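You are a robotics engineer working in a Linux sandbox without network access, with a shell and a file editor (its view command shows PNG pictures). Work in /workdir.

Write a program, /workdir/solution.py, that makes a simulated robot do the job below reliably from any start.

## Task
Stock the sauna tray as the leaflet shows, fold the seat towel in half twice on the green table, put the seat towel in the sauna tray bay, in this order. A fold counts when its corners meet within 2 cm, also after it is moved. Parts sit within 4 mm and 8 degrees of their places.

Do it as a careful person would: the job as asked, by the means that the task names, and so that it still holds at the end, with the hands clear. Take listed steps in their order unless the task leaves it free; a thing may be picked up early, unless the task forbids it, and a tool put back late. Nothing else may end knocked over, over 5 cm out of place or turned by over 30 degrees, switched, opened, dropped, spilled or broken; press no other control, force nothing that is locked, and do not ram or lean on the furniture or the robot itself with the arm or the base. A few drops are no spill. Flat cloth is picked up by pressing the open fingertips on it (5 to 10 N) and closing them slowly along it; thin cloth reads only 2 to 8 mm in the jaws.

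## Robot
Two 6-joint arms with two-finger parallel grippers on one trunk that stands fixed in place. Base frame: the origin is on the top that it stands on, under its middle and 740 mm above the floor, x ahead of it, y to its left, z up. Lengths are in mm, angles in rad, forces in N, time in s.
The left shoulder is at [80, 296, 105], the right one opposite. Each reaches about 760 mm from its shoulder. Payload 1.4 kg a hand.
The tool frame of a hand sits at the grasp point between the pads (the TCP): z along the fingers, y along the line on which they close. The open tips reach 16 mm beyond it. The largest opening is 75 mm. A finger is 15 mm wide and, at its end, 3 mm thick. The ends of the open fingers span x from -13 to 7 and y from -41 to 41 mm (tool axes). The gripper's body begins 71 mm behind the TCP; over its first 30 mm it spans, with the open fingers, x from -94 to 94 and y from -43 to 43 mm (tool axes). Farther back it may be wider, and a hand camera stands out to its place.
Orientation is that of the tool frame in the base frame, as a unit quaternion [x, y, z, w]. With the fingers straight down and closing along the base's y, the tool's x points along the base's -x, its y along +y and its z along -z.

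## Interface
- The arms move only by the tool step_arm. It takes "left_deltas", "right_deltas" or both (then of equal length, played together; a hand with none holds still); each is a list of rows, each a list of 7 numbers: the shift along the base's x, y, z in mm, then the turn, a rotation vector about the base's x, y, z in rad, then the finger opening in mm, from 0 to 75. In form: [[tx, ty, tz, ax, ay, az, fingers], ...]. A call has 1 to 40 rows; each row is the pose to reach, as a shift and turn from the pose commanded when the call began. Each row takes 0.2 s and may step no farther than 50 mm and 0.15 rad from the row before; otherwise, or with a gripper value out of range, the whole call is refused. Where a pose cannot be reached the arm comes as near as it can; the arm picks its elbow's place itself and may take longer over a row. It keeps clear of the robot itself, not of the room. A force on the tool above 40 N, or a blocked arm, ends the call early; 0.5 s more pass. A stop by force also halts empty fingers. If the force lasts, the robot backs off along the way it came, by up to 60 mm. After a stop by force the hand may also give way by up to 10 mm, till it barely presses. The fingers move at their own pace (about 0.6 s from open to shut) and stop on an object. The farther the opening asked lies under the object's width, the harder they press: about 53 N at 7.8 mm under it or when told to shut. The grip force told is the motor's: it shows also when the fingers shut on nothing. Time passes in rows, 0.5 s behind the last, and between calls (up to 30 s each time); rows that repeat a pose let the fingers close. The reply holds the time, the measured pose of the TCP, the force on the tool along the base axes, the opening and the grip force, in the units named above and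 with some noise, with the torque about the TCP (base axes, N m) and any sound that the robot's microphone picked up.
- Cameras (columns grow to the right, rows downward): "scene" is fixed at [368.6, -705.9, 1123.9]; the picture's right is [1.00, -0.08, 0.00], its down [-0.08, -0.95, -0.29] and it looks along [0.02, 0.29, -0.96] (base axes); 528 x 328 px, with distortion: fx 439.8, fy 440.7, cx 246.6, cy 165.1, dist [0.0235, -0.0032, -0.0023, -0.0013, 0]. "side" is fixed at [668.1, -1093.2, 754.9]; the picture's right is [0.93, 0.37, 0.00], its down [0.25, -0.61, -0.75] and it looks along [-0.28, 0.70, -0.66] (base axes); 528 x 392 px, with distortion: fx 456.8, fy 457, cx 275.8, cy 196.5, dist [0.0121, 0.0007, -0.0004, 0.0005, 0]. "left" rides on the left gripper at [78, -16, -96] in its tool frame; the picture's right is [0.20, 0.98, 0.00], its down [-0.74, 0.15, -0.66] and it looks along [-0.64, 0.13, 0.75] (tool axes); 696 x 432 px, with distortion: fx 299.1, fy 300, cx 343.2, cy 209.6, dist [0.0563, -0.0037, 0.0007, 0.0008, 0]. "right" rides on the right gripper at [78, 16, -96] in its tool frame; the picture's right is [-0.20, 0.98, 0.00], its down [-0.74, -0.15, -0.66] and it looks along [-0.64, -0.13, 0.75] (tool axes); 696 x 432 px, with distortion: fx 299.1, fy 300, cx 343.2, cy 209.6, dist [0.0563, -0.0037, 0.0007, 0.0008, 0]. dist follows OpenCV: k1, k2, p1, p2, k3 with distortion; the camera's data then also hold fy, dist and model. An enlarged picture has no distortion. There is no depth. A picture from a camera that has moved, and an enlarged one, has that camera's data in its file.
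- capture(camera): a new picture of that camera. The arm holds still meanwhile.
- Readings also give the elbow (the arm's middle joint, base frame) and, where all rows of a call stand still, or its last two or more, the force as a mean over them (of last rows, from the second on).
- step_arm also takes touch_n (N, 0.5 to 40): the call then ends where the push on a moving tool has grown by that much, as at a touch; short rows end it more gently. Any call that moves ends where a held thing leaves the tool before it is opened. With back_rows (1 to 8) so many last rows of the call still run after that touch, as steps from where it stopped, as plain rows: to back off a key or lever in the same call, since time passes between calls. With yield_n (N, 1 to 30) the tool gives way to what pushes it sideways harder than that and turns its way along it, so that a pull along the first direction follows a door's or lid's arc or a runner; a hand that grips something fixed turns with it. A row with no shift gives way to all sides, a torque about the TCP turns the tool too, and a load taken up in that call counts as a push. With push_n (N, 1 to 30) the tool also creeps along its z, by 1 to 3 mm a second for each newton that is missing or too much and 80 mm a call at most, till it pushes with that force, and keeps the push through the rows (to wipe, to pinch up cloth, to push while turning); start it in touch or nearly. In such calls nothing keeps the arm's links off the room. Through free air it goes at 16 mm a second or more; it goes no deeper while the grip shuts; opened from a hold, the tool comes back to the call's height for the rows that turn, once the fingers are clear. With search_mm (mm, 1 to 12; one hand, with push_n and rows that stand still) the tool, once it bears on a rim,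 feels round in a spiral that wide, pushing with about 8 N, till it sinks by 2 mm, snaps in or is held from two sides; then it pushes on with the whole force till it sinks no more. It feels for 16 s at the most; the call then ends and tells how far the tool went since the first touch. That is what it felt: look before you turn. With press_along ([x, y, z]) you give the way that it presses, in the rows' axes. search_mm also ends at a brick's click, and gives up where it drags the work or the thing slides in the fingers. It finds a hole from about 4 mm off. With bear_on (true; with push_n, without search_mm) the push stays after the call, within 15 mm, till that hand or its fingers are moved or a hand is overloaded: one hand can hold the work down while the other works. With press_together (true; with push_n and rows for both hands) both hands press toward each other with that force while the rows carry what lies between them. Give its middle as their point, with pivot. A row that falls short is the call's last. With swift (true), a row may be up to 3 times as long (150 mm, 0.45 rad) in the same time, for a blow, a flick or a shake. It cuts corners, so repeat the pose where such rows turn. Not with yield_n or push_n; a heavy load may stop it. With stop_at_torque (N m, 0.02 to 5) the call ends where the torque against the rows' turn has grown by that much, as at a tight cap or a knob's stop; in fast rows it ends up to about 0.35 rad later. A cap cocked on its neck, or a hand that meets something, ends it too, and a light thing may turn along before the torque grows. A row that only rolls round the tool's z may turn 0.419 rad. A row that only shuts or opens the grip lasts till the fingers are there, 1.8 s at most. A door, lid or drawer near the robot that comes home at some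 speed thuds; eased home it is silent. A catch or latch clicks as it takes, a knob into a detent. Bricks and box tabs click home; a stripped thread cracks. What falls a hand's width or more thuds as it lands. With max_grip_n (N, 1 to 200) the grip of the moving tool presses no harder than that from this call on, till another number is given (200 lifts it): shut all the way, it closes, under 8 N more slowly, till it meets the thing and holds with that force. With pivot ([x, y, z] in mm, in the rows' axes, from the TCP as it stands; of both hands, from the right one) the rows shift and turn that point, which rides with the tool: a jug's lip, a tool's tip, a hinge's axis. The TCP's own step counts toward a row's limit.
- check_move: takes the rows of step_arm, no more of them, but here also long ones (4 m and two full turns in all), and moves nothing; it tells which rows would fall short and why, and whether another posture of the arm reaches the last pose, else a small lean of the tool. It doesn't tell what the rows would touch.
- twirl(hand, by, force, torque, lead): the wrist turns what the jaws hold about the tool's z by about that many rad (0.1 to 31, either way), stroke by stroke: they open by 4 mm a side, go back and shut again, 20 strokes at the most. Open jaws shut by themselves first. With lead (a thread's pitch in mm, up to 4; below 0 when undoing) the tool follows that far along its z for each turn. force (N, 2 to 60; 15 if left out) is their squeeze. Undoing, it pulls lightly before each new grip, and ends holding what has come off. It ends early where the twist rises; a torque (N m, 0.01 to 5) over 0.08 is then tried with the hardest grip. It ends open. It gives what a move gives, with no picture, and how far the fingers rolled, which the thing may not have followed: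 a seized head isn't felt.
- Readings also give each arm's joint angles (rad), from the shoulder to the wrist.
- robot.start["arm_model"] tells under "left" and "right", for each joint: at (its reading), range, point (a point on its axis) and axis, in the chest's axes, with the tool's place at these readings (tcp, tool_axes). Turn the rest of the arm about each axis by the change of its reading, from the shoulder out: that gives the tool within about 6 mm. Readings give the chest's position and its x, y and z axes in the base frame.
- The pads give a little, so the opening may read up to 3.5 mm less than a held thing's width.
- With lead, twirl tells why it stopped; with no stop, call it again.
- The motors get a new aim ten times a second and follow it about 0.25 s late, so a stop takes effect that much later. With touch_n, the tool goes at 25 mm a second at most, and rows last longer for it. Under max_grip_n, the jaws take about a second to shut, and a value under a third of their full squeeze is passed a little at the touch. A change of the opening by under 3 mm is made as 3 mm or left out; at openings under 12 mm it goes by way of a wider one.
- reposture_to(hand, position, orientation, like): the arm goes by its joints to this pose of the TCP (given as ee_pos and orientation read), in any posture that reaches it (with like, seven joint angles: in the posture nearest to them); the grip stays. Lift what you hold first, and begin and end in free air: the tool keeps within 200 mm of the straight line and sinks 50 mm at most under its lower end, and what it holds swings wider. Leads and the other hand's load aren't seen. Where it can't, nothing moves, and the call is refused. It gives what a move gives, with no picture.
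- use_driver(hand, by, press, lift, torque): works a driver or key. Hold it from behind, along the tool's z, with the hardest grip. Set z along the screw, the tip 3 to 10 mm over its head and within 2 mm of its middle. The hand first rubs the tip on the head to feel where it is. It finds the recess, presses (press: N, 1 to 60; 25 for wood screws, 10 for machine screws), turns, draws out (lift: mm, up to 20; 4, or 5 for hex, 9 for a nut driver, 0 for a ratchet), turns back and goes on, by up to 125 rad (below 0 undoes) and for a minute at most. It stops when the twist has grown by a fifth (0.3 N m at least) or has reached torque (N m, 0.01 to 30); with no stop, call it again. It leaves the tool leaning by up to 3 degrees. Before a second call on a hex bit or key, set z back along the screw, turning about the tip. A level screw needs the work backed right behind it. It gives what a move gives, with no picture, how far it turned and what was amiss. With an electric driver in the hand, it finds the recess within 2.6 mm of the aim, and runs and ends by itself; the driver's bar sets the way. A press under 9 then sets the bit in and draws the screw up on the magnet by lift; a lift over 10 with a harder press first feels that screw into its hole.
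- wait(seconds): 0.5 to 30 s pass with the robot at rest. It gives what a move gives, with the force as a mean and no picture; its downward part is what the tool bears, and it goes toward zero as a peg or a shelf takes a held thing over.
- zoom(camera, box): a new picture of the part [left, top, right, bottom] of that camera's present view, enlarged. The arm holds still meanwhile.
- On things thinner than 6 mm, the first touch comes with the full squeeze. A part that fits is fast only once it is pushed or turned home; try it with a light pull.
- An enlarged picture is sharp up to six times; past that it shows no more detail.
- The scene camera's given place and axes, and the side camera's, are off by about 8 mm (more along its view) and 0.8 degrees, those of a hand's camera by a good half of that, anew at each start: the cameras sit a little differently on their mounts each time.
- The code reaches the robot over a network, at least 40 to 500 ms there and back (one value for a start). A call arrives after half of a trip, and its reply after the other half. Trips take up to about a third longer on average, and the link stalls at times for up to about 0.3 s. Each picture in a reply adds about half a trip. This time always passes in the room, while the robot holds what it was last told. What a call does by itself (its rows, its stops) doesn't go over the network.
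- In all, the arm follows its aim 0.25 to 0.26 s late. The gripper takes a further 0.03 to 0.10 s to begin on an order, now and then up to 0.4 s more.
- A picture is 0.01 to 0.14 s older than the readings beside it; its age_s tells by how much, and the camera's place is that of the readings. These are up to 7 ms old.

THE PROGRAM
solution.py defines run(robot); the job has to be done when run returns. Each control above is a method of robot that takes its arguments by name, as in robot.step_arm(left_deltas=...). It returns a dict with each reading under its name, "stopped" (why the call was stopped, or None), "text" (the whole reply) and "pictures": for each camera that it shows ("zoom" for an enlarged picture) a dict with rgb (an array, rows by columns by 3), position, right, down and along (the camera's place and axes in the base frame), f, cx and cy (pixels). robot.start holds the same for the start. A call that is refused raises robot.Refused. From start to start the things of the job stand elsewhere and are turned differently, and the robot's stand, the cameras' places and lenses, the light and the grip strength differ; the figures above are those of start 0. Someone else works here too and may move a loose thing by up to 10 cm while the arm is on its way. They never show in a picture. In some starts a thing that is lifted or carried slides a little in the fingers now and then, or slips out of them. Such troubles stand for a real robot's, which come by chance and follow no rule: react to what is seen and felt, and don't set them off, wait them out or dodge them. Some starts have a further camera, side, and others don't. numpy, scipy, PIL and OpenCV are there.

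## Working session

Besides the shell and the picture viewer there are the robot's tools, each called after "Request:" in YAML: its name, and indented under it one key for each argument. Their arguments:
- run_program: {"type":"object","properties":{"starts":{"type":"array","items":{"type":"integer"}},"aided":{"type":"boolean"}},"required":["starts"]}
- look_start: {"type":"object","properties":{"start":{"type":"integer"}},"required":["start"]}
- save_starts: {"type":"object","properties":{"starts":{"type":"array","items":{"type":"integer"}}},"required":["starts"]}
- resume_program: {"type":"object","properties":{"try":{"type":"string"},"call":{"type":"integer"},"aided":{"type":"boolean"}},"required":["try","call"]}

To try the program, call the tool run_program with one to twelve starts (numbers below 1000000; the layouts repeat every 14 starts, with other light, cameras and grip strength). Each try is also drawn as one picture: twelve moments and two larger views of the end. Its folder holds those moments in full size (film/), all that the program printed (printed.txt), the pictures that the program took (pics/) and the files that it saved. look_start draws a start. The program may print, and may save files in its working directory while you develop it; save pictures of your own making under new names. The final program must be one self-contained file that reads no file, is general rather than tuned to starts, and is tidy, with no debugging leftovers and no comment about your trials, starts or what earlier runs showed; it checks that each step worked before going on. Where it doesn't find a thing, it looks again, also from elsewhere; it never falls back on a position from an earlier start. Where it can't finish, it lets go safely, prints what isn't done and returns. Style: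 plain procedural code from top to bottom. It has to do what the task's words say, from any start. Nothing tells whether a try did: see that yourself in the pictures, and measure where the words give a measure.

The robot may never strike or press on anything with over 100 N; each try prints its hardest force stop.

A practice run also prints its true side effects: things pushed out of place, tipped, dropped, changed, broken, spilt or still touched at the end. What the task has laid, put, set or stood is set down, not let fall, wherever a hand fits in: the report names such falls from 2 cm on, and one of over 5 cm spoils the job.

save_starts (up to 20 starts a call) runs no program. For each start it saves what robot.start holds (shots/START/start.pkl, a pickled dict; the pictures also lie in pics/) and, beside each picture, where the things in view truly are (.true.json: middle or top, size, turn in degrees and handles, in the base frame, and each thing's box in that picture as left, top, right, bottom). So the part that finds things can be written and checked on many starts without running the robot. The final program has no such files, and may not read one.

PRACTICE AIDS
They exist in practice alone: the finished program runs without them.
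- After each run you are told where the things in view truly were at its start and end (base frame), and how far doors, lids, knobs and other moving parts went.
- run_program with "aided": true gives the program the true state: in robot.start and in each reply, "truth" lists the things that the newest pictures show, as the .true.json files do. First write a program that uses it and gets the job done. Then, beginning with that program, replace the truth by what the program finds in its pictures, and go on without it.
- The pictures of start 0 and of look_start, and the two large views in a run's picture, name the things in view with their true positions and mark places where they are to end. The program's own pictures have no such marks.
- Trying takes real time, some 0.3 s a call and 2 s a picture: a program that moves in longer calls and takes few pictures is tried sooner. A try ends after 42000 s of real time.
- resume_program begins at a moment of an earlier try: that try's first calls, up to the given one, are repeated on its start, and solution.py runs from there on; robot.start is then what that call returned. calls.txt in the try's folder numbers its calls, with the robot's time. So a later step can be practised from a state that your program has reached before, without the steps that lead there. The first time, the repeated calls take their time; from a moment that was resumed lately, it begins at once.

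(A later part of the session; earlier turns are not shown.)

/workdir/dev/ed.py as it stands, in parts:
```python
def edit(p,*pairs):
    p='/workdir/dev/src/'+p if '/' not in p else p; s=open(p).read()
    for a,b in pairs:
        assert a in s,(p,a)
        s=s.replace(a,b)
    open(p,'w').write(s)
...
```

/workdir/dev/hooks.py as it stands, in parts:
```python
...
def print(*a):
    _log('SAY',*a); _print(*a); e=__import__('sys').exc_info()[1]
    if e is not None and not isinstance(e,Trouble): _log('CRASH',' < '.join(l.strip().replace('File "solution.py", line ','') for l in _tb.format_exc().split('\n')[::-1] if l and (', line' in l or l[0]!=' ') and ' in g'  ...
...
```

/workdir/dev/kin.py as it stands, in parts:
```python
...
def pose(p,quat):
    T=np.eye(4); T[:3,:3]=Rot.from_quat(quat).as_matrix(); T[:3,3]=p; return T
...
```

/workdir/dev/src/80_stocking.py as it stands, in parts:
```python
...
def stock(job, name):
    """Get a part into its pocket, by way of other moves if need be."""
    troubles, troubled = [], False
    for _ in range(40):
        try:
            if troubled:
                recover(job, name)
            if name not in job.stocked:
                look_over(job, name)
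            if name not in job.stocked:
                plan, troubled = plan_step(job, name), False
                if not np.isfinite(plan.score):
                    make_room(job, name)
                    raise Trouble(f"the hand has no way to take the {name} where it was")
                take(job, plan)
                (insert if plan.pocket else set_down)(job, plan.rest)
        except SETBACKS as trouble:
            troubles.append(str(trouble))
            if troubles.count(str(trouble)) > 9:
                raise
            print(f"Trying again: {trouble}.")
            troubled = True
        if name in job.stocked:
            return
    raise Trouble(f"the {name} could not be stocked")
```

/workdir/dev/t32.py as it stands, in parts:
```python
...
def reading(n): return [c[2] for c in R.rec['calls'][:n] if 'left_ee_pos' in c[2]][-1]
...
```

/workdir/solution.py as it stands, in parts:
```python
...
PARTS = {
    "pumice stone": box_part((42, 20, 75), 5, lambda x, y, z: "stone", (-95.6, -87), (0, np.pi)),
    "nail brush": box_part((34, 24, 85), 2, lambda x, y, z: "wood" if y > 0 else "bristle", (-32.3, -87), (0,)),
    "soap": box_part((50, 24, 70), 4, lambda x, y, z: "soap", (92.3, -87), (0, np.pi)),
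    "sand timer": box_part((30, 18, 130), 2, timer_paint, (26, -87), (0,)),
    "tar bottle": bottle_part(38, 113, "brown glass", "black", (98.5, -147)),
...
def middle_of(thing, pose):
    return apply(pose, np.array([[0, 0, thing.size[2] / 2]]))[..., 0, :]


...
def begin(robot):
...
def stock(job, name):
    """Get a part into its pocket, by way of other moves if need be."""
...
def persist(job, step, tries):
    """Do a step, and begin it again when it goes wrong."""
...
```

```bash
cd /workdir && cat dev/src/95_folding.py dev/src/90_cloth.py
```

```text
# ---------------------------------------------------------------- folding the towel

MIRROR_X, MIRROR_Y = np.diag([-1.0, 1, 1, 1]), np.diag([1.0, -1, 1, 1])
PACKET = TOWEL_SIDES / 2
# Round the second fold, the inner layer gains twice this on the outer one; the first fold shares that out to both its ends.
GAIN = 12.5


def take_edge(job, corners, yaws):
    """Pinch a corner with each hand in turn, at headings that are given in the edge's frame, and better the corners by the closer looks.

    On a short edge the left hand leans back to make room. Gives the edge's frame and the grips in it.
    """
    ahead = heading(edge_frame(corners)[:3, 0])
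    plans = {"left": take_tip(job, "left", corners["left"], ahead + yaws["left"])}
    if span(corners) < 250:
        draw(job, {"left": [shift(0, 0, 5) @ turning("left", plans["left"].grip, 0.25, 0.5)]}, 10)
    plans["right"] = take_tip(job, "right", corners["right"], ahead + yaws["right"], corners["right"].layers)
    corners.update({hand: plan.tip for hand, plan in plans.items()})
    frame = edge_frame(corners)
    return frame, {hand: inv(frame) @ plan.grip for hand, plan in plans.items()}


def widened(grips, more):
    return {hand: shift(0, -SIDE[hand] * more / 2, 0) @ grip for hand, grip in grips.items()}


def move_edge(job, grips, frames, step=22):
    draw(job, {hand: frames @ grip for hand, grip in grips.items()}, step)


def sight_corners(job, frame, corners):
    """Better the corners at the frame's near end by what each hand's own camera sees."""
    for hand in SIDE:
        with suppress(Trouble):
            corner = corners_of(towel_outline(job, [look(job, hand)]), frame, -1)[hand]
            if corner.square or corner.merit > (corners[hand].merit if hand in corners else -0.3):
                corners[hand] = corner


def turning(hand, grip, share, tilt):
    """The grip turned a share of the way to facing the other hand, and tipped by tilt or more, both about the fingertips."""
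    tips, tilt = grip @ shift(0, 0, TIP_LENGTH), np.maximum(tilt + np.arcsin(grip[2, 0]), 0)
    yaw = share * (SIDE[hand] * np.pi / 2 - heading(-grip[:3, 0]))
    return shift(*tips[:3, 3]) @ turn(2, yaw) @ shift(*-tips[:3, 3]) @ tips @ turn(1, -tilt) @ shift(0, 0, -TIP_LENGTH)


def first_fold(job, corners):
    """Hang the towel by its short edge, lay its lower half across the bench, and bring the edge back over it."""
    picked, grips = take_edge(job, corners, {"left": -2.5, "right": -1.4})
    grips = widened({**grips, "left": turning("left", grips["left"], 0, 0.2)}, 4)
    start, lower = job.bench @ shift(PACKET[0] - 15, 16, 0) @ turn(2, np.pi / 2 - 0.06), {}
    move_edge(job, grips, picked @ shift([20, 40, 30], 0, [90, 220, 400]))
    move_edge(job, grips, blend(picked @ shift(30, 0, 400), start @ shift(-110, -40, 400), 3)[1:], 16)
    move_edge(job, grips, start @ shift([-80, 40, 210], [-35, 0, 0], [360, 335, 190]), 16)
    sight_corners(job, start, lower)
    move_edge(job, grips, start @ shift([60], 0, [80]), 16)
    sight_corners(job, start, lower)
    if len(lower) < 2 or abs(span(lower) - TOWEL_SIDES[0]) > 22:
        raise Trouble("the towel's lower corners do not lie flat")
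    grips = widened({**grips, "left": turning("left", grips["left"], 0, 0.35)}, np.clip(span(lower) - span(corners) - 2, -16, 6))
    end = edge_frame(lower) @ shift(-2, -GAIN, 3 * TOWEL_THICKNESS) @ turn(2, -0.016)
    move_edge(job, grips, end @ shift([30, 0], 0, [30, 13]), 10)
    move_edge(job, grips, end[None], 5)
    let_down(job, {hand: start[:3, :3] @ [1, SIDE[hand], 0] for hand in SIDE})


def swayed(grip, angle):
    return grip @ shift(0, 0, TIP_LENGTH) @ turn(0, angle) @ shift(0, 0, -TIP_LENGTH)


def stroke_out(job, hand, outward):
    """Open the fingers outward, and stroke the packet's upturned edge flat with the inner one, as far as there is room."""
    lengths = np.linspace(5, 55, 11)
    openings, drops = np.interp(lengths, [0, 20, 35, 55], [4, 44, 44, 26]), np.interp(lengths, [20, 30], [0, -6])
    path = within_reach(job, hand, shift(*np.outer(outward[:2], lengths), drops) @ tool_now(job, hand))
    count = max(np.cumprod(own_clearance(job, hand, path, 40, solids_but(job))[0] > 3).sum(), 3)
    play(job, {hand: path[:count]}, {hand: openings[:count]})
    glide(job, {hand: [shift(0, 0, 50) @ tool_now(job, hand)]}, 14)


def lower_corner(job, end):
    """A frame that stands about at the strip's far right corner, shifted to where the right hand's camera sees that."""
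    view = look(job, "right")
    points = apply(inv(end), unproject(view, np.argwhere(towel_mask(job, view)[0])[:, ::-1], 1.6 * TOWEL_THICKNESS))[:, :2]
    points = points[norm(points, axis=1) < 40]
    return end @ shift(*points[(points @ [1, -0.5]).argmax()], 0)


def second_fold(job, near, far):
    """Turn the near half of the strip over onto the far half; the hands turn with the corners, to their own mirror image.

    The right hand's fingers close along the strip, so that its two layers go round the fold without slack.
    Both hands draw the fold taut, towards the lower corner as the right one's camera sees it; that one lets go last.
    """
    picked, grips = take_edge(job, near, {"left": -2.45, "right": np.pi / 2})
    grips, beside = widened(grips, -6), shift(-3, span(near) / 2 + 3, 0)
    end = shift(*far["right"].point[:2], 0) @ turn(2, heading(far["right"].point - near["right"].point))
    arc = np.array([[0.28, 0.66, 1], [0, 0, 0], [0.24, 0.62, 0.77]])
    turned = {"left": turning("left", grips["left"], np.array([0.35, 0.65, 1]), np.array([0.5, 0.55, 0.6])),
              "right": swayed(grips["right"], [-0.1, -0.25, -0.25])}
    rising = {hand: shift(*arc * (PACKET[0] - grip[0, 3])) @ turned[hand] for hand, grip in grips.items()}
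    draw(job, {hand: [*picked @ poses, end @ beside @ MIRROR_X @ poses[1] @ MIRROR_Y] for hand, poses in rising.items()}, 16)
    grips = {"left": shift(0, 2, 0) @ turning("left", grips["left"], 0, 0.38), "right": turned["right"][-1]}
    grips = {hand: MIRROR_X @ grip @ MIRROR_Y for hand, grip in grips.items()}
    move_edge(job, grips, end @ beside @ shift([-58, -36], 0, [70, 54]), 14)
    for stops in (shift([-15, -6], 0, [46, 30]), shift([-2], 0, 23)):
        end = lower_corner(job, end)
        move_edge(job, grips, end @ beside @ stops, 5)
    let_down(job, {"left": end[:3, :3] @ [-1, -1, 0]})
    end = lower_corner(job, end)
    move_edge(job, {"right": grips["right"]}, end @ beside @ shift([-1], 0, 23), 4)
    stroke_out(job, "right", end[:3, 0])


def inspect_fold(job):
    """The near and far corners of the folded towel, if they make a rectangle of the right size."""
    for edge in towel_outlines(job, 2 * job.folds):
        near, far = corners_of(edge, job.bench, -1), corners_of(edge, job.bench, 1)
        sides = np.array([[norm(far[hand].point - near[hand].point) for hand in SIDE], [span(near), span(far)]])
        if abs(sides.T - TOWEL_SIDES / [job.folds, 2]).max() < 24:
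            ahead = turn(2, heading(far["right"].point - near["right"].point))[:3, :3]
            for hand, side in SIDE.items():
                near[hand].inward, far[hand].inward = unit(grid([1, -1], [side], [0])) @ ahead.T
            return near, far
    job.folds = 0
    raise Trouble("the fold is not even")


def fold_towel(job):
    """Make the folds that the towel still lacks. Gives the corner at which its own corners meet."""
    if job.folds == 0:
        first_fold(job, spread(job))
        job.folds = 1
    if job.folds == 1:
        second_fold(job, *inspect_fold(job))
        job.folds = 2
    return inspect_fold(job)[1]["right"]


def check_bay(job):
    """See that the towel covers as much of the bay as it should when folded, and leaves the walls free."""
    view = look(job, "scene", around(TRAY, job.tray, 40))
    cloth = np.float32(view.colour[..., 1] - view.colour[..., 0] > -0.42)
    floor = grid(*np.outer(BAY_SIZE, np.linspace(-0.49, 0.49, 40)), [20]) + [*BAY_MIDDLE, 0]
    rim = edge_rectangle(*BAY_MIDDLE, TRAY_SIZE[2], *np.add(BAY_SIZE, 4), 5)[:, :3]
    covered = sample(cloth, project(view, apply(job.tray, floor))).mean()
    overhung = sample(cv2.erode(cloth, np.ones((7, 7))), project(view, apply(job.tray, rim[rim[:, 1] > -50]))).mean()
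    if not 0.8 < covered * np.prod(BAY_SIZE) / PACKET.prod() < 1.5 or overhung > 0.15:
        raise Trouble("the towel does not lie squarely in the bay")


def pat(job, hand):
    """Press flat the corner that a hand has just let down."""
    above = tool_now(job, hand)
    press_down(job, hand, shift(0, 0, -62) @ above, 14)
    glide(job, {hand: [above]})


def stow(job, corner):
    """Scoop up the corner where the folded towel's layers end, and draw it over the bay's wall to its opposite corner."""
    check_tray(job)
    plan = take_tip(job, "right", corner, heading(corner.inward) - 0.75 * np.pi, 4)
    picked = shift(*plan.tip.point[:2], 0) @ turn(2, heading(plan.tip.inward) - 0.75 * np.pi)
    place = job.tray @ shift(*BAY_MIDDLE + PACKET * [0.5, -0.5] - [14, 2], TRAY_FLOOR)
    grip = inv(picked) @ plan.grip
    move_edge(job, {"right": grip}, picked @ shift([0], -10, 30), 8)
    grip = tool_at((grip @ shift(0, 0, TIP_LENGTH))[:3, 3] * [1, 1, 0], heading(-grip[:3, 0]), STOW_TILT) @ shift(0, 0, -TIP_LENGTH)
    move_edge(job, {"right": grip}, np.array([picked @ shift(40, -40, 110), *place @ shift([-150, -50], [160, 48], [130, 70])]), 14)
    move_edge(job, {"right": grip}, place @ shift([0], 0, 4 * TOWEL_THICKNESS), 8)
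    let_down(job, {"right": place[:3, 1]})
    pat(job, "right")
    park(job, "right")
    check_bay(job)


# ---------------------------------------------------------------- seeing the towel

TOWEL_SIDES, TOWEL_THICKNESS = np.array([335.0, 390.0]), 5.0


def towel_outline(job, views, layers=1):
    """The outline that all the views allow the towel, anticlockwise: rows 2 mm apart of x, y, z and if it is a true edge."""
    origin, size, maps = np.array([-150, -750]), (950, 1150), []
    for view in views:
        mask, blind = towel_mask(job, view)
        masks = 255 * np.dstack([mask | blind, blind, cv2.dilate(blind, np.ones((9, 9)), borderValue=1)])
        for height in (0.3, layers + 0.3):
            plane = view.lens @ (inv(view.pose) @ shift(*origin, height * TOWEL_THICKNESS))[:3, [0, 1, 3]]
            maps.append(cv2.warpPerspective(masks, plane, size, flags=cv2.WARP_INVERSE_MAP | cv2.INTER_LINEAR, borderValue=(255,) * 3) > 127)
    possible, blind, doubtful = np.moveaxis(np.all(maps, 0), 2, 0)
    outlines = cv2.findContours(np.uint8(patches(possible & ~blind, 3) > 0), cv2.RETR_EXTERNAL, cv2.CHAIN_APPROX_NONE)[0]
    cells = max(outlines, key=cv2.contourArea, default=np.zeros((0, 1, 2)))[::-1, 0]
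    if len(cells) < 80:
        raise Trouble("the towel is not to be seen")
    rows = np.c_[cv2.blur(np.float32(cells), (1, 3)) + origin, np.full(len(cells), layers * TOWEL_THICKNESS), ~doubtful[cells[:, 1], cells[:, 0]]]
    along = np.r_[0, np.cumsum(norm(np.diff(rows[:, :2], axis=0), axis=1))]
    return np.stack([np.interp(np.arange(0, along[-1], 2), along, column) for column in rows.T], 1)


def corner_at(edge, index):
    """The corner near a point of the outline: its place, its two edges' directions, and how far each runs straight."""
    lines, runs = [], []
    for way in (-1, 1):
        rows = edge[(index + way * np.arange(6, 110)) % len(edge)]
        dx, dy, x, y = cv2.fitLine(np.float32(rows[:20, :2]), cv2.DIST_HUBER, 0, 0.01, 0.01)[:, 0]
        start, direction = np.array([x, y, rows[0, 2]]), np.array([dx, dy, 0]) * np.sign((rows[19] - rows[0])[:2] @ [dx, dy])
        off = norm(np.cross(rows[:, :3] - start, direction), axis=1)
        lines.append((start, direction))
        runs.append(12 + 2 * np.cumprod((off < 3 + 0.2 * np.arange(len(rows))) & (rows[:, 3] > 0.5)).sum())
    (a, along_a), (b, along_b) = lines
    point = a + along_a * np.linalg.lstsq(np.c_[along_a, -along_b], b - a, rcond=None)[0][0]
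    inward = unit(np.cross([0, 0, 1], edge[(index + 14) % len(edge), :3] - edge[index - 14, :3]))
    square = abs(along_a @ along_b) < 0.35 and norm(point - edge[index, :3]) < 12 and min(runs) > 35
    return SimpleNamespace(point=point if square else edge[index, :3], index=index, square=square, runs=np.array(runs),
                           layers=round(point[2] / TOWEL_THICKNESS), edges=np.array([along_a, along_b]),
                           inward=unit(along_a + along_b) if square else inward,
                           merit=square - 2 * abs(along_a @ along_b) + min(*runs, 80) / 80)


def farthest(edge, direction):
    """The corner that sticks out most in a direction."""
    return corner_at(edge, np.where(edge[:, 3] > 0.5, edge[:, :3] @ direction, -np.inf).argmax())


def tips_of(edge):
    """The corners of the outline, the most like a corner of the towel's own first."""
    back, ahead = unit(edge[:, :3] - np.roll(edge, 12, 0)[:, :3]), unit(np.roll(edge, -12, 0)[:, :3] - edge[:, :3])
    bend = np.arctan2(np.cross(back, ahead)[:, 2], (back * ahead).sum(1))
    peaks = np.flatnonzero((bend > 0.7) & (bend == np.max([np.roll(bend, k) for k in range(-15, 16)], 0)) & (edge[:, 3] > 0.5))
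    return sorted((corner_at(edge, index) for index in peaks), key=lambda tip: -tip.merit)


# ---------------------------------------------------------------- handling cloth

YAW_PLAY = np.array([0, 0.15, -0.15, 0.3, -0.3])
# The least opening that the shut fingers read with so many sheets of the towel between them.
LEAST_GAP = {1: 1.0, 2: 3.0, 4: 8.3}
# How deep inside a corner of so many layers the fingers pin it, and how much further along their closing line for so many loose sheets.
PIN_DEPTH, PIN_FURTHER = {1: 31, 2: 36, 4: 52}, {1: 0, 2: 21, 4: 17}
# The hand reaches the bay only when tipped so far. It takes the folded towel at the same tilt, so as not to shear the layers.
STOW_TILT = 0.3


def within_reach(job, hand, poses, leans=np.arange(0, 1.8, 0.02)):
    """Joint readings for the poses, each tipped outward as far as it takes to reach it."""
    places = poses[..., None, :3, 3]
    outward = shift(*np.moveaxis(places, -1, 0)) @ turn(2, heading(places - arm_foot(hand)))
    q = joints_for(job, hand, outward @ turn(1, -leans) @ inv(outward) @ poses[..., None, :, :])
    first = np.minimum(joint_room(q, 4), np.interp(places[..., 2], [250, 400], [0.08, 0.14])).argmax(-1)
    return np.take_along_axis(q, first[..., None, None], -2)[..., 0, :]


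def overlook(job, hand, points):
    """Take a hand's camera to where it sees as many of the points as it can, from as steeply above as it can."""
    near = np.clip(0.7 * norm(np.ptp(points, axis=0)), 220, 380)
    postures = viewpoints(job, hand, points.mean(0), near, near + 240, points)
    score = outlook(true_links(job, hand, postures)[3] @ mount(job, hand), points) - 0.03 * abs(postures - joints_now(job, hand)).sum(1)
    travel(job, hand, postures[(score + job.rng.uniform(0, 0.05, len(score))).argmax()], 14)


def roomiest(job, xs, ys, yaws, stops, enough):
    """Of these frames on the table, one near the middle in which the hands have enough room at their stops.

    A stop gives x, y, z, heading, tilt and sway.
    """
    places, room = grid(xs, ys, yaws), enough
    frames = shift(places[:, 0], places[:, 1], 0) @ turn(2, places[:, 2])
    for hand in SIDE:
        for *point, yaw, tilt, sway in stops[hand]:
            q = within_reach(job, hand, frames @ tool_at(point, yaw, tilt) @ turn(0, sway), np.arange(0, 0.3, 0.03))
            room = np.minimum(room, own_clearance(job, hand, q, 30, solids_but(job))[0])
    return frames[(room - abs(places - places.mean(0)) @ [0.1, 0.1, 30]).argmax()]


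def press_down(job, hand, pose, opening):
    """Bring the open fingers down to about this pose, till they press on what lies there."""
    follow(job, {hand: straight(job, hand, shift(0, 0, 32) @ pose, shift(0, 0, 14) @ pose)}, 10, {hand: opening})
    settle(job, hand, shift(0, 0, 14) @ pose, 1.5, 2)
    for rows in (8, 4, 4, 4):
        height = tool_now(job, hand)[2, 3]
        set_fingers(job, hand, [opening] * rows, **PRESS)
        if height - tool_now(job, hand)[2, 3] < 1.5:
            break


def feel_table(job, hand, places):
    """Touch the table at one of the places that the hand's camera shows to be bare, and correct the arm's height by that."""
    overlook(job, hand, places)
    view = look(job, hand)
    note_room(job, view)
    bare = sample(cv2.blur(np.float32(likeness(view, "table") > 0.6) * (1 - view.hidden), (41, 41)), project(view, places)[:, None])[:, 0]
    poses = tool_at(places + [0, 0, TIP_LENGTH], heading(places - arm_foot(hand)), 0)
    above = joints_for(job, hand, shift(0, 0, 45) @ poses)
    best = (300 * bare + np.minimum(clearance(job, hand, above, 14, solids_but(job)), 40) - 0.1 * norm(places - places.mean(0), axis=1)).argmax()
    travel(job, hand, above[best])
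    press_down(job, hand, poses[best], 14)
    job.arms[hand].errors[8] -= np.clip(tool_now(job, hand)[2, 3] - TIP_LENGTH, -9, 9)
    follow(job, {hand: straight(job, hand, shift(0, 0, 70) @ poses[best])})


def prepare_desk(job):
    """Look round the table in front of the robot, learn the left arm's errors, and choose where to work.

    The towel is spread on the desk, and folded on the bench; the x of both frames points away from the robot.
    """
    overlook(job, "right", places_round((300, 120), 150, 150))
    note_room(job, look(job, "right"))
    calibrate_left(job, np.array([330, -150, 0]))
    job.wall_foot = job.wall_foot[::4]
    feel_table(job, "left", places_round((200, 70), 120, 20))
    job.towel = None
    place_frames(job)


def place_frames(job):
    job.desk = roomiest(job, np.arange(130, 171, 10), np.arange(-160, -79, 10), [0.1, 0.2, 0.3],
                        {"left": [(70, 150, 16, -2.5, 0, 0), (310, 170, 40, -1.05, 0.3, 0)],
                         "right": [(70, -150, 16, -1.4, 0, 0), (310, -170, 40, 1.05, 0.3, 0)]}, 15)
    job.bench = roomiest(job, np.arange(80, 161, 8), np.arange(-160, -79, 8), np.arange(-0.55, -0.24, 0.05),
                         {"left": [(24, 26, 34, -0.93, 0.35, -0.16), (24, 177, 23, -2.3, 0.47, -0.36),
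                                   (318, 197, 45, -0.55, 0.38, 0.3), (305, 207, 111, -0.55, 0.38, 0.3)],
                          "right": [(-20, 22, 64, 1.57, 0.1, 0.1), (55, 23, 40, 1.57, 0.2, 0.27), (325, 42, 40, 1.57, 0.2, -0.07)]}, 30)


def holds_cloth(job, hand, sheets=1):
    return LEAST_GAP[sheets] < gap(job, hand) < 35 and job.arms[hand].opening == 0


def glide(job, goals, step=22):
    """Move along straight lines through each hand's poses, if there is room."""
    paths, bodies = {}, {hand: np.vstack(body_now(job, hand))[None] for hand in SIDE}
    for hand, poses in goals.items():
        corners = [tool_now(job, hand), *poses]
        paths[hand] = within_reach(job, hand, np.vstack([blend(a, b, 8) for a, b in zip(corners, corners[1:])]))
        room, bodies[hand] = own_clearance(job, hand, paths[hand], gap(job, hand), solids_but(job))
        room = np.minimum(room, (bodies[hand][..., 2] - bodies[hand][..., 3]).min(-1))
        if room.min() < min(room[0], 0) - 3:
            raise Trouble(f"no room for the {hand} arm to move the towel")
    between = apart(bodies["left"], bodies["right"])
    if between.min() < -ARM_GAP:
        raise Trouble("the arms would meet")
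    follow(job, paths, step)


def draw(job, goals, step=22):
    """Glide with the cloth in the fingers."""
    glide(job, goals, step)
    if not all(holds_cloth(job, hand, job.arms[hand].sheets) for hand in goals):
        raise Trouble("the towel slipped out of the fingers")


def sweep(job, ways, step=22):
    """Take the cloth through each hand's stops: x, y, z, heading and tilt in the desk's frame."""
    draw(job, {hand: job.desk @ tool_at(stops[:, :3], *stops[:, 3:].T) for hand, stops in ways.items()}, step)


def plan_pinches(job, hand, tip, yaws, depth, further=0, pleat=0):
    """Ways to pinch the cloth so deep inside a tip of its outline, the best first; the first headings are liked best.

    The inner fingertip pins the cloth. The outer one runs along the table and scoops the edge up against it,
    for which the hand leans more as the fingers close. The pin may lie further along the closing line, or up on a pleat.
    """
    pressed = 2.7 * tip.layers + pleat
    openings = np.r_[np.linspace(min(depth + further + 20, 75), 13 + tip.layers, 7 + 2 * tip.layers), 2.5 * tip.layers][:, None]
    sway = np.minimum(pressed / openings, 0.16 * tip.layers + pleat / 40)
    rank, tilt = grid(np.arange(len(yaws)), np.arange(0, 0.81, 0.1)).T
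    pins = tool_at((tip.point + depth * tip.inward) * [1, 1, 0], np.take(yaws, rank.astype(int)), tilt)
    side = np.sign(pins[:, :3, 1] @ tip.inward)
    poses = shift(0, 0, pressed + 7 * np.sin(tilt)) @ pins @ shift(0, side * further, 0) @ turn(0, -side * sway)
    poses = poses @ shift(0, -side * openings / 2, -TIP_LENGTH)
    q = joints_for(job, hand, shift(0, 0, [[8], [45], [8]]) @ poses[[0, 0, -1]])
    room = np.min([clearance(job, hand, postures, opening, solids_but(job))
                   for postures, opening in zip(q, [openings[0, 0], 75, openings[-1, 0]])], 0)
    score = np.where(room > 0, np.minimum(room, 6) - 8 * abs(tilt - STOW_TILT * (tip.layers == 4)) - 0.7 * rank, -np.inf)
    if not np.isfinite(score.max()):
        raise Trouble(f"the {hand} hand has no room to pinch the towel")
    order = best_few(score, len(score))
    return [SimpleNamespace(hand=hand, tip=tip, yaw=yaws[int(rank[i])], poses=poses[:, i], openings=openings[:, 0], score=score[i])
            for i in order[np.sort(np.unique(rank[order], return_index=True)[1])]]


def across(direction):
    """Headings at which the fingers close about along a direction, the truest first."""
    return heading(direction) + grid([0, -0.35, 0.35, -0.7, 0.7], [-np.pi / 2, np.pi / 2]).sum(1)


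def pinch(job, plan):
    """Press the open fingertips on the cloth and close them along it.

    The plan gains the grip: the pose in which the shut fingers stand on the cloth as it lay.
    """
    hand, start = plan.hand, plan.poses[0]
    press_down(job, hand, start, plan.openings[0])
    plan.grip = shift(*(tool_now(job, hand) - start)[:2, 3], 0) @ plan.poses[-1]
    play(job, {hand: reachable(job, hand, plan.poses[:-1] @ inv(start) @ tool_now(job, hand))}, {hand: plan.openings[:-1]}, **PRESS)
    play(job, {hand: reachable(job, hand, plan.poses[[-1] * 3] @ inv(plan.poses[-2]) @ tool_now(job, hand))}, {hand: 0}, max_grip_n=200)
    if job.reading[hand + "_grasp_force"] < 32:
        for force in (40, 200):
            set_fingers(job, hand, [0], max_grip_n=force)


def let_down(job, inwards):
    """Open the fingers outward, clear of the lower layers, so that the corners fall flat; then lift the hands off."""
    openings, poses = np.linspace(14, 44, 4), {}
    for hand, inward in inwards.items():
        tool = tool_now(job, hand)
        way = -np.sign(inward @ tool[:3, 1]) * tool[:3, 1]
        poses[hand] = shift(*np.outer(way * [1, 1, -1] + [0, 0, 0.15], (openings - 4) / 2)) @ tool
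    play(job, {hand: within_reach(job, hand, path) for hand, path in poses.items()}, dict.fromkeys(inwards, openings))
    glide(job, {hand: [shift(0, 0, 45) @ path[-1] @ shift(0, 0, -20)] for hand, path in poses.items()}, 14)


def release(job, hand):
    """Lower any cloth in the fingers to the table, open them and lift them off."""
    tool = tool_now(job, hand)
    if holds_cloth(job, hand) and tool[2, 3] > 45:
        with suppress(Trouble):
            glide(job, {hand: [tool_at([*tool[:2, 3], 32 + ground(job, tool[:3, 3])], heading(tool[:3, 1]) - np.pi / 2, 0)]}, 14)
    if job.arms[hand].opening < 20:
        set_fingers(job, hand, [20, 30, 40])
    if tool_now(job, hand)[2, 3] < 80:
        follow(job, {hand: within_reach(job, hand, shift(0, 0, np.arange(0, 76, 15)) @ tool_now(job, hand))}, 15)


def towel_outlines(job, layers=1):
    """Outlines of the towel by the scene camera, then with one hand's camera added after the other, then by these alone."""
    for hand in SIDE:
        park(job, hand)
    views = [view_towel(job)]
    for hand in ("right", "left"):
        edge = towel_outline(job, views, layers)
        yield edge
        overlook(job, hand, edge[::20, :3] + 20 * unit(edge[::20, :3] - edge[:, :3].mean(0)))
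        views.append(look(job, hand))
        note_room(job, views[-1])
        park(job, hand)
    yield towel_outline(job, views, layers)
    yield towel_outline(job, views[1:], layers)


def nearby_tip(job, hand, tip, layers):
    """A tip of the towel as the camera of a hand that stands close to it sees it."""
    edge = towel_outline(job, [look(job, hand)], layers)
    away = norm(edge[:, :3] - tip.point, axis=1)
    closer = corner_at(edge, np.where((edge[:, 3] > 0.5) & (away < 55), edge[:, :3] @ tip.inward + 0.25 * away, np.inf).argmin())
    if away[closer.index] > 45:
        raise Trouble("the towel is no longer where it was")
    if layers > 1:
        closer.inward = tip.inward
    return closer if closer.square or not tip.square or edge[away < 25, 3].all() else tip


def closer_look(job, hand, tip, yaw):
    """Take a hand, from above, to where it could pinch a tip of the towel. Gives the tip as its camera sees it from there."""
    if not holds_cloth(job, OTHER[hand]):
        park(job, OTHER[hand])
    way = within_reach(job, hand, shift(0, 0, [45, 60, 75, 90, 105]) @ plan_pinches(job, hand, tip, yaw + YAW_PLAY, 33)[0].poses[0])
    room = clearance(job, hand, way, 75, solids_but(job))
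    way = way[:np.cumprod(room > min(room[0], 15) - 1).sum()]
    travel(job, hand, way[-1], 75)
    follow(job, {hand: np.vstack([joints_now(job, hand), way[::-1]])})
    return nearby_tip(job, hand, tip, tip.layers)


def feel_pleat(job, plan, depth):
    """Press on the outer fingertip, then on the inner one. Gives how much higher the cloth bears that than flat cloth would."""
    heights = []
    for pleat in (9, -2.7):
        press_down(job, plan.hand, plan_pinches(job, plan.hand, plan.tip, plan.yaw + YAW_PLAY, depth, 0, pleat)[0].poses[0], plan.openings[0])
        heights.append(apply(tool_now(job, plan.hand), grid([0], plan.openings[0] * np.array([-0.5, 0.5]), [TIP_LENGTH]))[:, 2].min())
    return np.clip(heights[1] - heights[0] - 2, 0, 9)


def take_tip(job, hand, tip, yaw, sheets=1, crumpled=False):
    """Pinch the towel by a tip of its outline, till so many sheets are felt in the fingers. Gives the plan that worked."""
    for depth in PIN_DEPTH[tip.layers] + np.array([0, 7, 14]):
        tip = closer_look(job, hand, tip, yaw)
        plan = plan_pinches(job, hand, tip, yaw + YAW_PLAY, depth, PIN_FURTHER[sheets])[0]
        if crumpled:
            plan = plan_pinches(job, hand, tip, plan.yaw + YAW_PLAY, depth, 0, feel_pleat(job, plan, depth))[0]
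        pinch(job, plan)
        if holds_cloth(job, hand, sheets):
            job.arms[hand].sheets = min(sheets, 2)
            return plan
        release(job, hand)
    raise Trouble("the fingers missed the towel")
```

```bash
cd /workdir && ls runs/103_start333 runs/103_start333/film | head -30; diff dev/final_101.py dev/final_103.py; cd dev; python - <<'E'
from ed import *
edit('80_stocking.py',('''    troubles, troubled = [], False
    for _ in range(40):''','''    troubles, troubled = 0, False
    for _ in range(30):'''),('''            troubles.append(str(trouble))
            if troubles.count(str(trouble)) > 9:
                raise
''','''            troubles, troubled = troubles + 1, True
            if troubles > 12:
                raise
'''),('''            print(f"Trying again: {trouble}.")
            troubled = True
''','''            print(f"Trying again: {trouble}.")
'''))
E
tail -28 src/80_stocking.py; cat build.sh; head -60 xlib.py
```

```text
runs/103_start333:
calls.txt
film
film.png
pics
printed.txt
solution.py

runs/103_start333/film:
00_0s.png
01_20s.png
02_71s.png
03_116s.png
04_169s.png
05_236s.png
06_369s.png
07_511s.png
08_658s.png
09_738s.png
10_822s.png
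11_882s.png
2571c2571
<     grips, beside = widened(grips, -6), shift(-5, span(near) / 2 - 2, 0)
---
>     grips, beside = widened(grips, -6), shift(-3, span(near) / 2 + 3, 0)
2578c2578
<     grips = {"left": shift(0, 3, 0) @ turning("left", grips["left"], 0, 0.38), "right": turned["right"][-1]}
---
>     grips = {"left": shift(0, 2, 0) @ turning("left", grips["left"], 0, 0.38), "right": turned["right"][-1]}
        check_pocket(job, name)
    search(job, name)


def stock(job, name):
    """Get a part into its pocket, by way of other moves if need be."""
    troubles, troubled = 0, False
    for _ in range(30):
        try:
            if troubled:
                recover(job, name)
            if name not in job.stocked:
                look_over(job, name)
            if name not in job.stocked:
                plan, troubled = plan_step(job, name), False
                if not np.isfinite(plan.score):
                    make_room(job, name)
                    raise Trouble(f"the hand has no way to take the {name} where it was")
                take(job, plan)
                (insert if plan.pocket else set_down)(job, plan.rest)
        except SETBACKS as trouble:
            troubles, troubled = troubles + 1, True
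            if troubles > 12:
                raise
            print(f"Trying again: {trouble}.")
        if name in job.stocked:
            return
    raise Trouble(f"the {name} could not be stocked")
#!/bin/sh
# build.sh [extra files]: sources + hooks + extras -> solution.py
cd /workdir; cat dev/src/*.py dev/hooks.py "$@" > solution.py; python -c "import ast;ast.parse(open('solution.py').read())"


def _zoom(job,hand): look(job,hand,tool_now(job,hand)[:3,3]+grid([-55,55],[-55,55],[-25,10]))
def _aided(): return 'seat towel' in _D.truth
def _near(job,h,label):
    _zoom(job,h); t=_D.fresh.get('seat towel')
    if t:
        c=apply(inv(tool_now(job,h)),np.array(t['own_corners'])); i=np.where(norm(c,axis=1)<70)[0]
        _log(label,h,i,' | '.join(_f(x,0) for x in c[i]),'gap',gap(job,h))
def _grips(job,*a):
    if holds_cloth(job,'right'): _near(job,'right','GRIP')
_wrap('let_down',before=_grips)
_wrap('pinch',lambda r,job,p:_near(job,p.hand,'TOOK'))
def _report(job,label,frame):
    t=_D.fresh.get('seat towel')
    if not t: return
    C=np.array(t['own_corners']); c=(C-C.mean(0))@frame[:3,:3]; c[:,2]=C[:,2]; c=c[np.argsort(c[:,2])]
    if label=='fold1':
        c=c[np.argsort(c[:,0])]; _log('STACK',label,'top-bottom near',_f((c[1]-c[0])*np.sign(c[1,2]-c[0,2]),0),'far',_f((c[3]-c[2])*np.sign(c[3,2]-c[2,2]),0))
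    else: _log('STACK',label,' | '.join(_f(x,0) for x in c),'max %.0f'%norm(c[:,None,:2]-c[:,:2],axis=2).max())
def _after_inspect(r,job):
    layers=2*job.folds
    near,far=r; _log('SIDES',_f([norm(far[h].point-near[h].point) for h in SIDE]+[span(near),span(far)],0)); _report(job,'fold%d'%(layers//2),job.bench)
    if layers==4: _peek(job,at=(390,-100,0),size=130)
_wrap('inspect_fold',_after_inspect)
def _after_stow(job,*a): _peek(job,at=(540,-460,0),size=180); _report(job,'bay',job.tray)
_wrap('check_bay',before=_after_stow)
_wrap('choose_pinches',lambda r,job,e:_log('CHOSE',{p.hand:_f(p.tip.point[:2],0) for p in r}))
_wrap('nearby_tip',lambda r,*a:(_log('CLOSER'),_after_corner(r,None)))
_wrap('stretch',lambda r,job:_log('STRETCH %.0f'%(2*r)))

_persist=persist
def persist(job,step,tries): return _persist(job,step,min(tries,4))

def _auto(robot):
    """Find the try and call that this run resumes."""
    import glob,os
    for d in sorted(glob.glob('/workdir/runs/*/rec.pkl'))[::-1]:
        name=d.split('/')[-2]
        if name[:3]<'066': break
        if not any(abs(float(l.split()[1][1:])-robot.start['t'])<40 and ' '.join('%.0f'%v for v in robot.start['right_ee_pos'])[:3] in l for l in open(d[:-7]+'log.txt') if ' step ' in l): continue
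        rec=_pk.load(open(d,'rb'))
        if rec['calls'][0][0]=='old': continue
        best=min(((sum(norm(np.subtract(c[2][k],robot.start[k])) for k in ('left_ee_pos','right_ee_pos','t')),i+1) for i,c in enumerate(rec['calls']) if 'left_ee_pos' in c[2]))
        if best[0]<4:
            del rec; _print('resuming',name,best); return _resume(robot,name,best[1])
    raise SystemError('no match')

class _Cap(BaseException): pass
def _cap(*a,**k):
    if len(_D.calls)>_D.cap and not _D.capped: _D.capped=True; raise SystemError('call cap')
_D.cap=1100; _D.capped=False
_wrap('towel_outlines',before=_cap)

def _next():
    k=int(open('/workdir/tmp/k').read()); open('/workdir/tmp/k','w').write(str(k+1)); return k

def _before_pat(job,hand): _zoom(job,hand); _report(job,'prepat',job.tray)
_wrap('pat',before=_before_pat)
_wrap('lower_corner',lambda r,job,e:_log('LOWER',_f(r[:2,3],0)))
```

```bash
cd /workdir && cat dev/src/*.py > solution.py && cat >> solution.py <<'E'


_fp = find_propped
def find_propped(job, view, name):
    o = _fp(job, view, name)
    print("propped", name, o and (middle_of(PARTS[name], o.pose).round(), round(o.pose[2, 2], 2), round(o.share, 2), round(o.colour, 2)))
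    return o
_si = sight
def sight(job, view, name):
    p = _si(job, view, name)
    if p is not None and 0.08 < abs(p[2, 2]) < 0.98: print("TILTED", name, middle_of(PARTS[name], p).round(), round(p[2, 2], 2))
    return p
def run(robot):
    job = begin(robot)
    persist(job, prepare, 3)
    for name in list(PARTS)[:5]:
        stock(job, name)
        print("stocked", name, job.reading["t"])
E
```

```text
(no output)
```

Request:
run_program:
  starts: [335,334]

```text
start 335: the program ran to its end; ended at 774 s after 481 calls; force stops 0; side effects: none; picture: runs/104_start335/film.png
truly, at the start (base frame, mm): tar shampoo bottle middle [446.0, -171.0, 57.0], turned -172.0 degrees; lotion bottle middle [266.0, -372.0, 52.0], turned -109.0 degrees; birch scent bottle middle [258.0, -497.0, 49.0], turned 87.0 degrees; sauna honey bottle middle [221.0, -420.0, 40.0], turned -56.0 degrees; tar soap bar middle [302.0, -447.0, 35.0], turned -28.0 degrees; sauna sand timer middle [441.0, -292.0, 9.0], turned -46.0 degrees; nail brush middle [399.0, -223.0, 43.0], turned -173.0 degrees; pumice stone middle [377.0, -371.0, 38.0], turned -64.0 degrees; seat towel middle [232.0, -166.0, 21.0], its own corners [[199.0, -159.0, 3.0], [106.0, -171.0, 4.0], [215.0, -284.0, 6.0], [327.0, -31.0, 3.0]], 29% lying open; green table top [375.0, -191.0, 0.0], turned -45.0 degrees; sauna tray bay top [541.0, -463.0, 5.0], turned -45.0 degrees; sauna tray middle [502.0, -502.0, 15.0], turned -45.0 degrees
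truly, at the end (base frame, mm): tar shampoo bottle middle [466.0, -675.0, 63.0], turned 142.0 degrees; lotion bottle middle [266.0, -372.0, 52.0], turned -109.0 degrees; birch scent bottle middle [258.0, -497.0, 49.0], turned 87.0 degrees; sauna honey bottle middle [221.0, -420.0, 40.0], turned -56.0 degrees; tar soap bar middle [506.0, -627.0, 41.0], turned -45.0 degrees; sauna sand timer middle [459.0, -581.0, 71.0], turned -45.0 degrees; nail brush middle [419.0, -541.0, 49.0], turned 135.0 degrees; pumice stone middle [372.0, -496.0, 44.0], turned -45.0 degrees; seat towel middle [232.0, -166.0, 21.0], its own corners [[199.0, -159.0, 3.0], [106.0, -171.0, 4.0], [215.0, -284.0, 6.0], [327.0, -31.0, 3.0]], 29% lying open; green table top [375.0, -191.0, 0.0], turned -45.0 degrees; sauna tray bay top [541.0, -463.0, 5.0], turned -45.0 degrees; sauna tray middle [502.0, -502.0, 15.0], turned -45.0 degrees
stocked pumice stone 125.6
Trying again: the nail brush slipped in the fingers.
propped sand timer (array([ 434., -288.,   25.]), np.float64(-0.19), np.float64(0.58), np.float64(0.5))
propped nail brush (array([ 424., -257.,   28.]), np.float64(-0.15), np.float64(0.58), np.float64(0.52))
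Trying again: the nail brush is no longer where it was.
propped sand timer (array([ 434., -292.,   27.]), np.float64(-0.18), np.float64(0.52), np.float64(0.48))
propped nail brush (array([ 425., -258.,   25.]), np.float64(-0.26), np.float64(0.63), np.float64(0.54))
Trying again: the nail brush is no longer where it was.
propped sand timer (array([ 435., -288.,   24.]), np.float64(-0.21), np.float64(0.54), np.float64(0.5))
propped nail brush (array([ 423., -259.,   41.]), np.float64(0.4), np.float64(0.62), np.float64(0.47))
Trying again: the nail brush is no longer where it was.
propped sand timer (array([ 436., -290.,   25.]), np.float64(-0.19), np.float64(0.52), np.float64(0.48))
propped nail brush (array([ 426., -258.,   25.]), np.float64(-0.3), np.float64(0.46), np.float64(0.59))
Trying again: the nail brush is no longer where it was.
propped sand timer (array([ 435., -291.,   27.]), np.float64(-0.18), np.float64(0.5), np.float64(0.5))
propped nail brush (array([ 425., -259.,   31.]), np.float64(-0.13), np.float64(0.62), np.float64(0.52))
Trying again: the nail brush is no longer where it was.
propped sand timer (array([ 434., -293.,   25.]), np.float64(-0.18), np.float64(0.44), np.float64(0.48))
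propped nail brush (array([ 429., -256.,   38.]), np.float64(0.51), np.float64(0.32), np.float64(0.53))
Trying again: the fingers missed the nail brush.
propped sand timer (array([ 438., -292.,   24.]), np.float64(0.29), np.float64(0.41), np.float64(0.5))
propped nail brush (array([ 422., -250.,   29.]), np.float64(-0.27), np.float64(0.57), np.float64(0.52))
Trying again: the nail brush is no longer where it was.
propped sand timer (array([ 423., -294.,   24.]), np.float64(-0.26), np.float64(0.47), np.float64(0.47))
propped sand timer (array([ 442., -290.,   25.]), np.float64(-0.28), np.float64(0.68), np.float64(0.35))
propped nail brush None
propped nail brush None
propped nail brush None
propped nail brush None
stocked nail brush 613.4
propped sand timer None
stocked soap 649.7
propped sand timer None
propped sand timer None
stocked sand timer 734.2
stocked tar bottle 773.4

start 334: the program ran to its end; ended at 390 s after 253 calls; force stops 0; side effects: none; picture: runs/104_start334/film.png
truly, at the start (base frame, mm): tar shampoo bottle middle [381.0, -262.0, 57.0], turned -43.0 degrees; lotion bottle middle [256.0, -347.0, 52.0], turned -31.0 degrees; birch scent bottle middle [262.0, -477.0, 49.0], turned -61.0 degrees; sauna honey bottle middle [157.0, -282.0, 40.0], turned -98.0 degrees; tar soap bar middle [334.0, -365.0, 35.0], turned -176.0 degrees; sauna sand timer middle [437.0, -307.0, 9.0], turned -49.0 degrees; nail brush middle [402.0, -199.0, 43.0], turned -82.0 degrees; pumice stone middle [128.0, -384.0, 38.0], turned 112.0 degrees; seat towel middle [240.0, -164.0, 21.0], its own corners [[210.0, -152.0, 3.0], [114.0, -163.0, 6.0], [216.0, -281.0, 4.0], [318.0, -46.0, 3.0]], 28% lying open; green table top [375.0, -191.0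, 0.0], turned -45.0 degrees; sauna tray bay top [541.0, -463.0, 5.0], turned -45.0 degrees; sauna tray middle [502.0, -502.0, 15.0], turned -45.0 degrees; leaflet middle [726.0, -233.0, 133.0], turned -46.0 degrees
truly, at the end (base frame, mm): tar shampoo bottle middle [466.0, -675.0, 63.0], turned -87.0 degrees; lotion bottle middle [256.0, -347.0, 52.0], turned -31.0 degrees; birch scent bottle middle [262.0, -477.0, 49.0], turned -61.0 degrees; sauna honey bottle middle [157.0, -282.0, 40.0], turned -98.0 degrees; tar soap bar middle [505.0, -627.0, 41.0], turned 135.0 degrees; sauna sand timer middle [457.0, -582.0, 71.0], turned -45.0 degrees; nail brush middle [418.0, -541.0, 49.0], turned -45.0 degrees; pumice stone middle [373.0, -496.0, 44.0], turned 135.0 degrees; seat towel middle [240.0, -164.0, 21.0], its own corners [[210.0, -152.0, 3.0], [114.0, -163.0, 6.0], [216.0, -281.0, 4.0], [318.0, -46.0, 3.0]], 28% lying open; green table top [375.0, -191.0, 0.0], turned -45.0 degrees; sauna tray bay top [541.0, -463.0, 5.0], turned -45.0 degrees; sauna tray middle [502.0, -502.0, 15.0], turned -45.0 degrees
stocked pumice stone 134.3
propped sand timer None
stocked nail brush 202.0
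stocked soap 233.5
Trying again: the sand timer slipped in the fingers.
propped sand timer (array([ 456., -302.,   23.]), np.float64(0.29), np.float64(0.4), np.float64(0.65))
stocked sand timer 358.6
stocked tar bottle 389.6
```

```bash
cd /workdir; cat dev/src/*.py > solution.py; ls runs/104_start335/pics | grep "right.png" | sort -n | tr '\n' ' '; ls -l --time-style=full-iso runs/104_start33*/printed.txt runs/104_start33*/solution.py; grep -c . runs/104_start335/calls.txt; sed -n '100,135p' runs/104_start335/calls.txt | cut -c1-150
```

```text
000_right.png 003_right.png 007_right.png 067_right.png 069_right.png 077_right.png 079_right.png 082_right.png 094_right.png 097_right.png 102_right.png 137_right.png 139_right.png 171_right.png 174_right.png 205_right.png 207_right.png 239_right.png 241_right.png 273_right.png 275_right.png 306_right.png 309_right.png 331_right.png 333_right.png 362_right.png 364_right.png 370_right.png 373_right.png 379_right.png 381_right.png 388_right.png 390_right.png 396_right.png 398_right.png 403_right.png 406_right.png 412_right.png 414_right.png 420_right.png 422_right.png 424_right.png 437_right.png 439_right.png 444_right.png 446_right.png 448_right.png 459_right.png 462_right.png 469_right.png 473_right.png 479_right.png 481_right.png 487_right.png 490_right.png 493_right.png 503_right.png 505_right.png 512_right.png 514_right.png 516_right.png -rw-r--r-- 1 agent agent    301 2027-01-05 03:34:05.857552224 +0000 runs/104_start334/printed.txt
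-rw-r--r-- 1 agent agent 141968 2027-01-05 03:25:44.313458481 +0000 runs/104_start334/solution.py
-rw-r--r-- 1 agent agent   2397 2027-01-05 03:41:12.009567799 +0000 runs/104_start335/printed.txt
-rw-r--r-- 1 agent agent 141968 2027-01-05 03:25:44.313186231 +0000 runs/104_start335/solution.py
481
100 162.6 s zoom
101 162.9 s zoom
102 163.3 s zoom
103 163.7 s zoom
104 164.0 s zoom
105 164.4 s zoom
106 164.8 s zoom
107 165.3 s zoom
108 165.6 s zoom
109 165.9 s zoom
110 170.9 s zoom
111 172.6 s zoom
112 174.2 s zoom
113 180.4 s step_arm
114 182.3 s step_arm
115 182.6 s capture
116 187.5 s step_arm
117 187.7 s capture
118 191.3 s step_arm
119 192.6 s step_arm
120 197.4 s step_arm
121 199.6 s step_arm
122 199.8 s capture
123 200.3 s zoom
124 202.7 s capture
125 203.2 s zoom
126 203.7 s zoom
127 204.1 s zoom
128 204.6 s zoom
129 205.0 s zoom
130 205.6 s zoom
131 206.0 s capture
132 206.4 s zoom
133 206.8 s zoom
134 207.2 s zoom
135 207.5 s zoom
```

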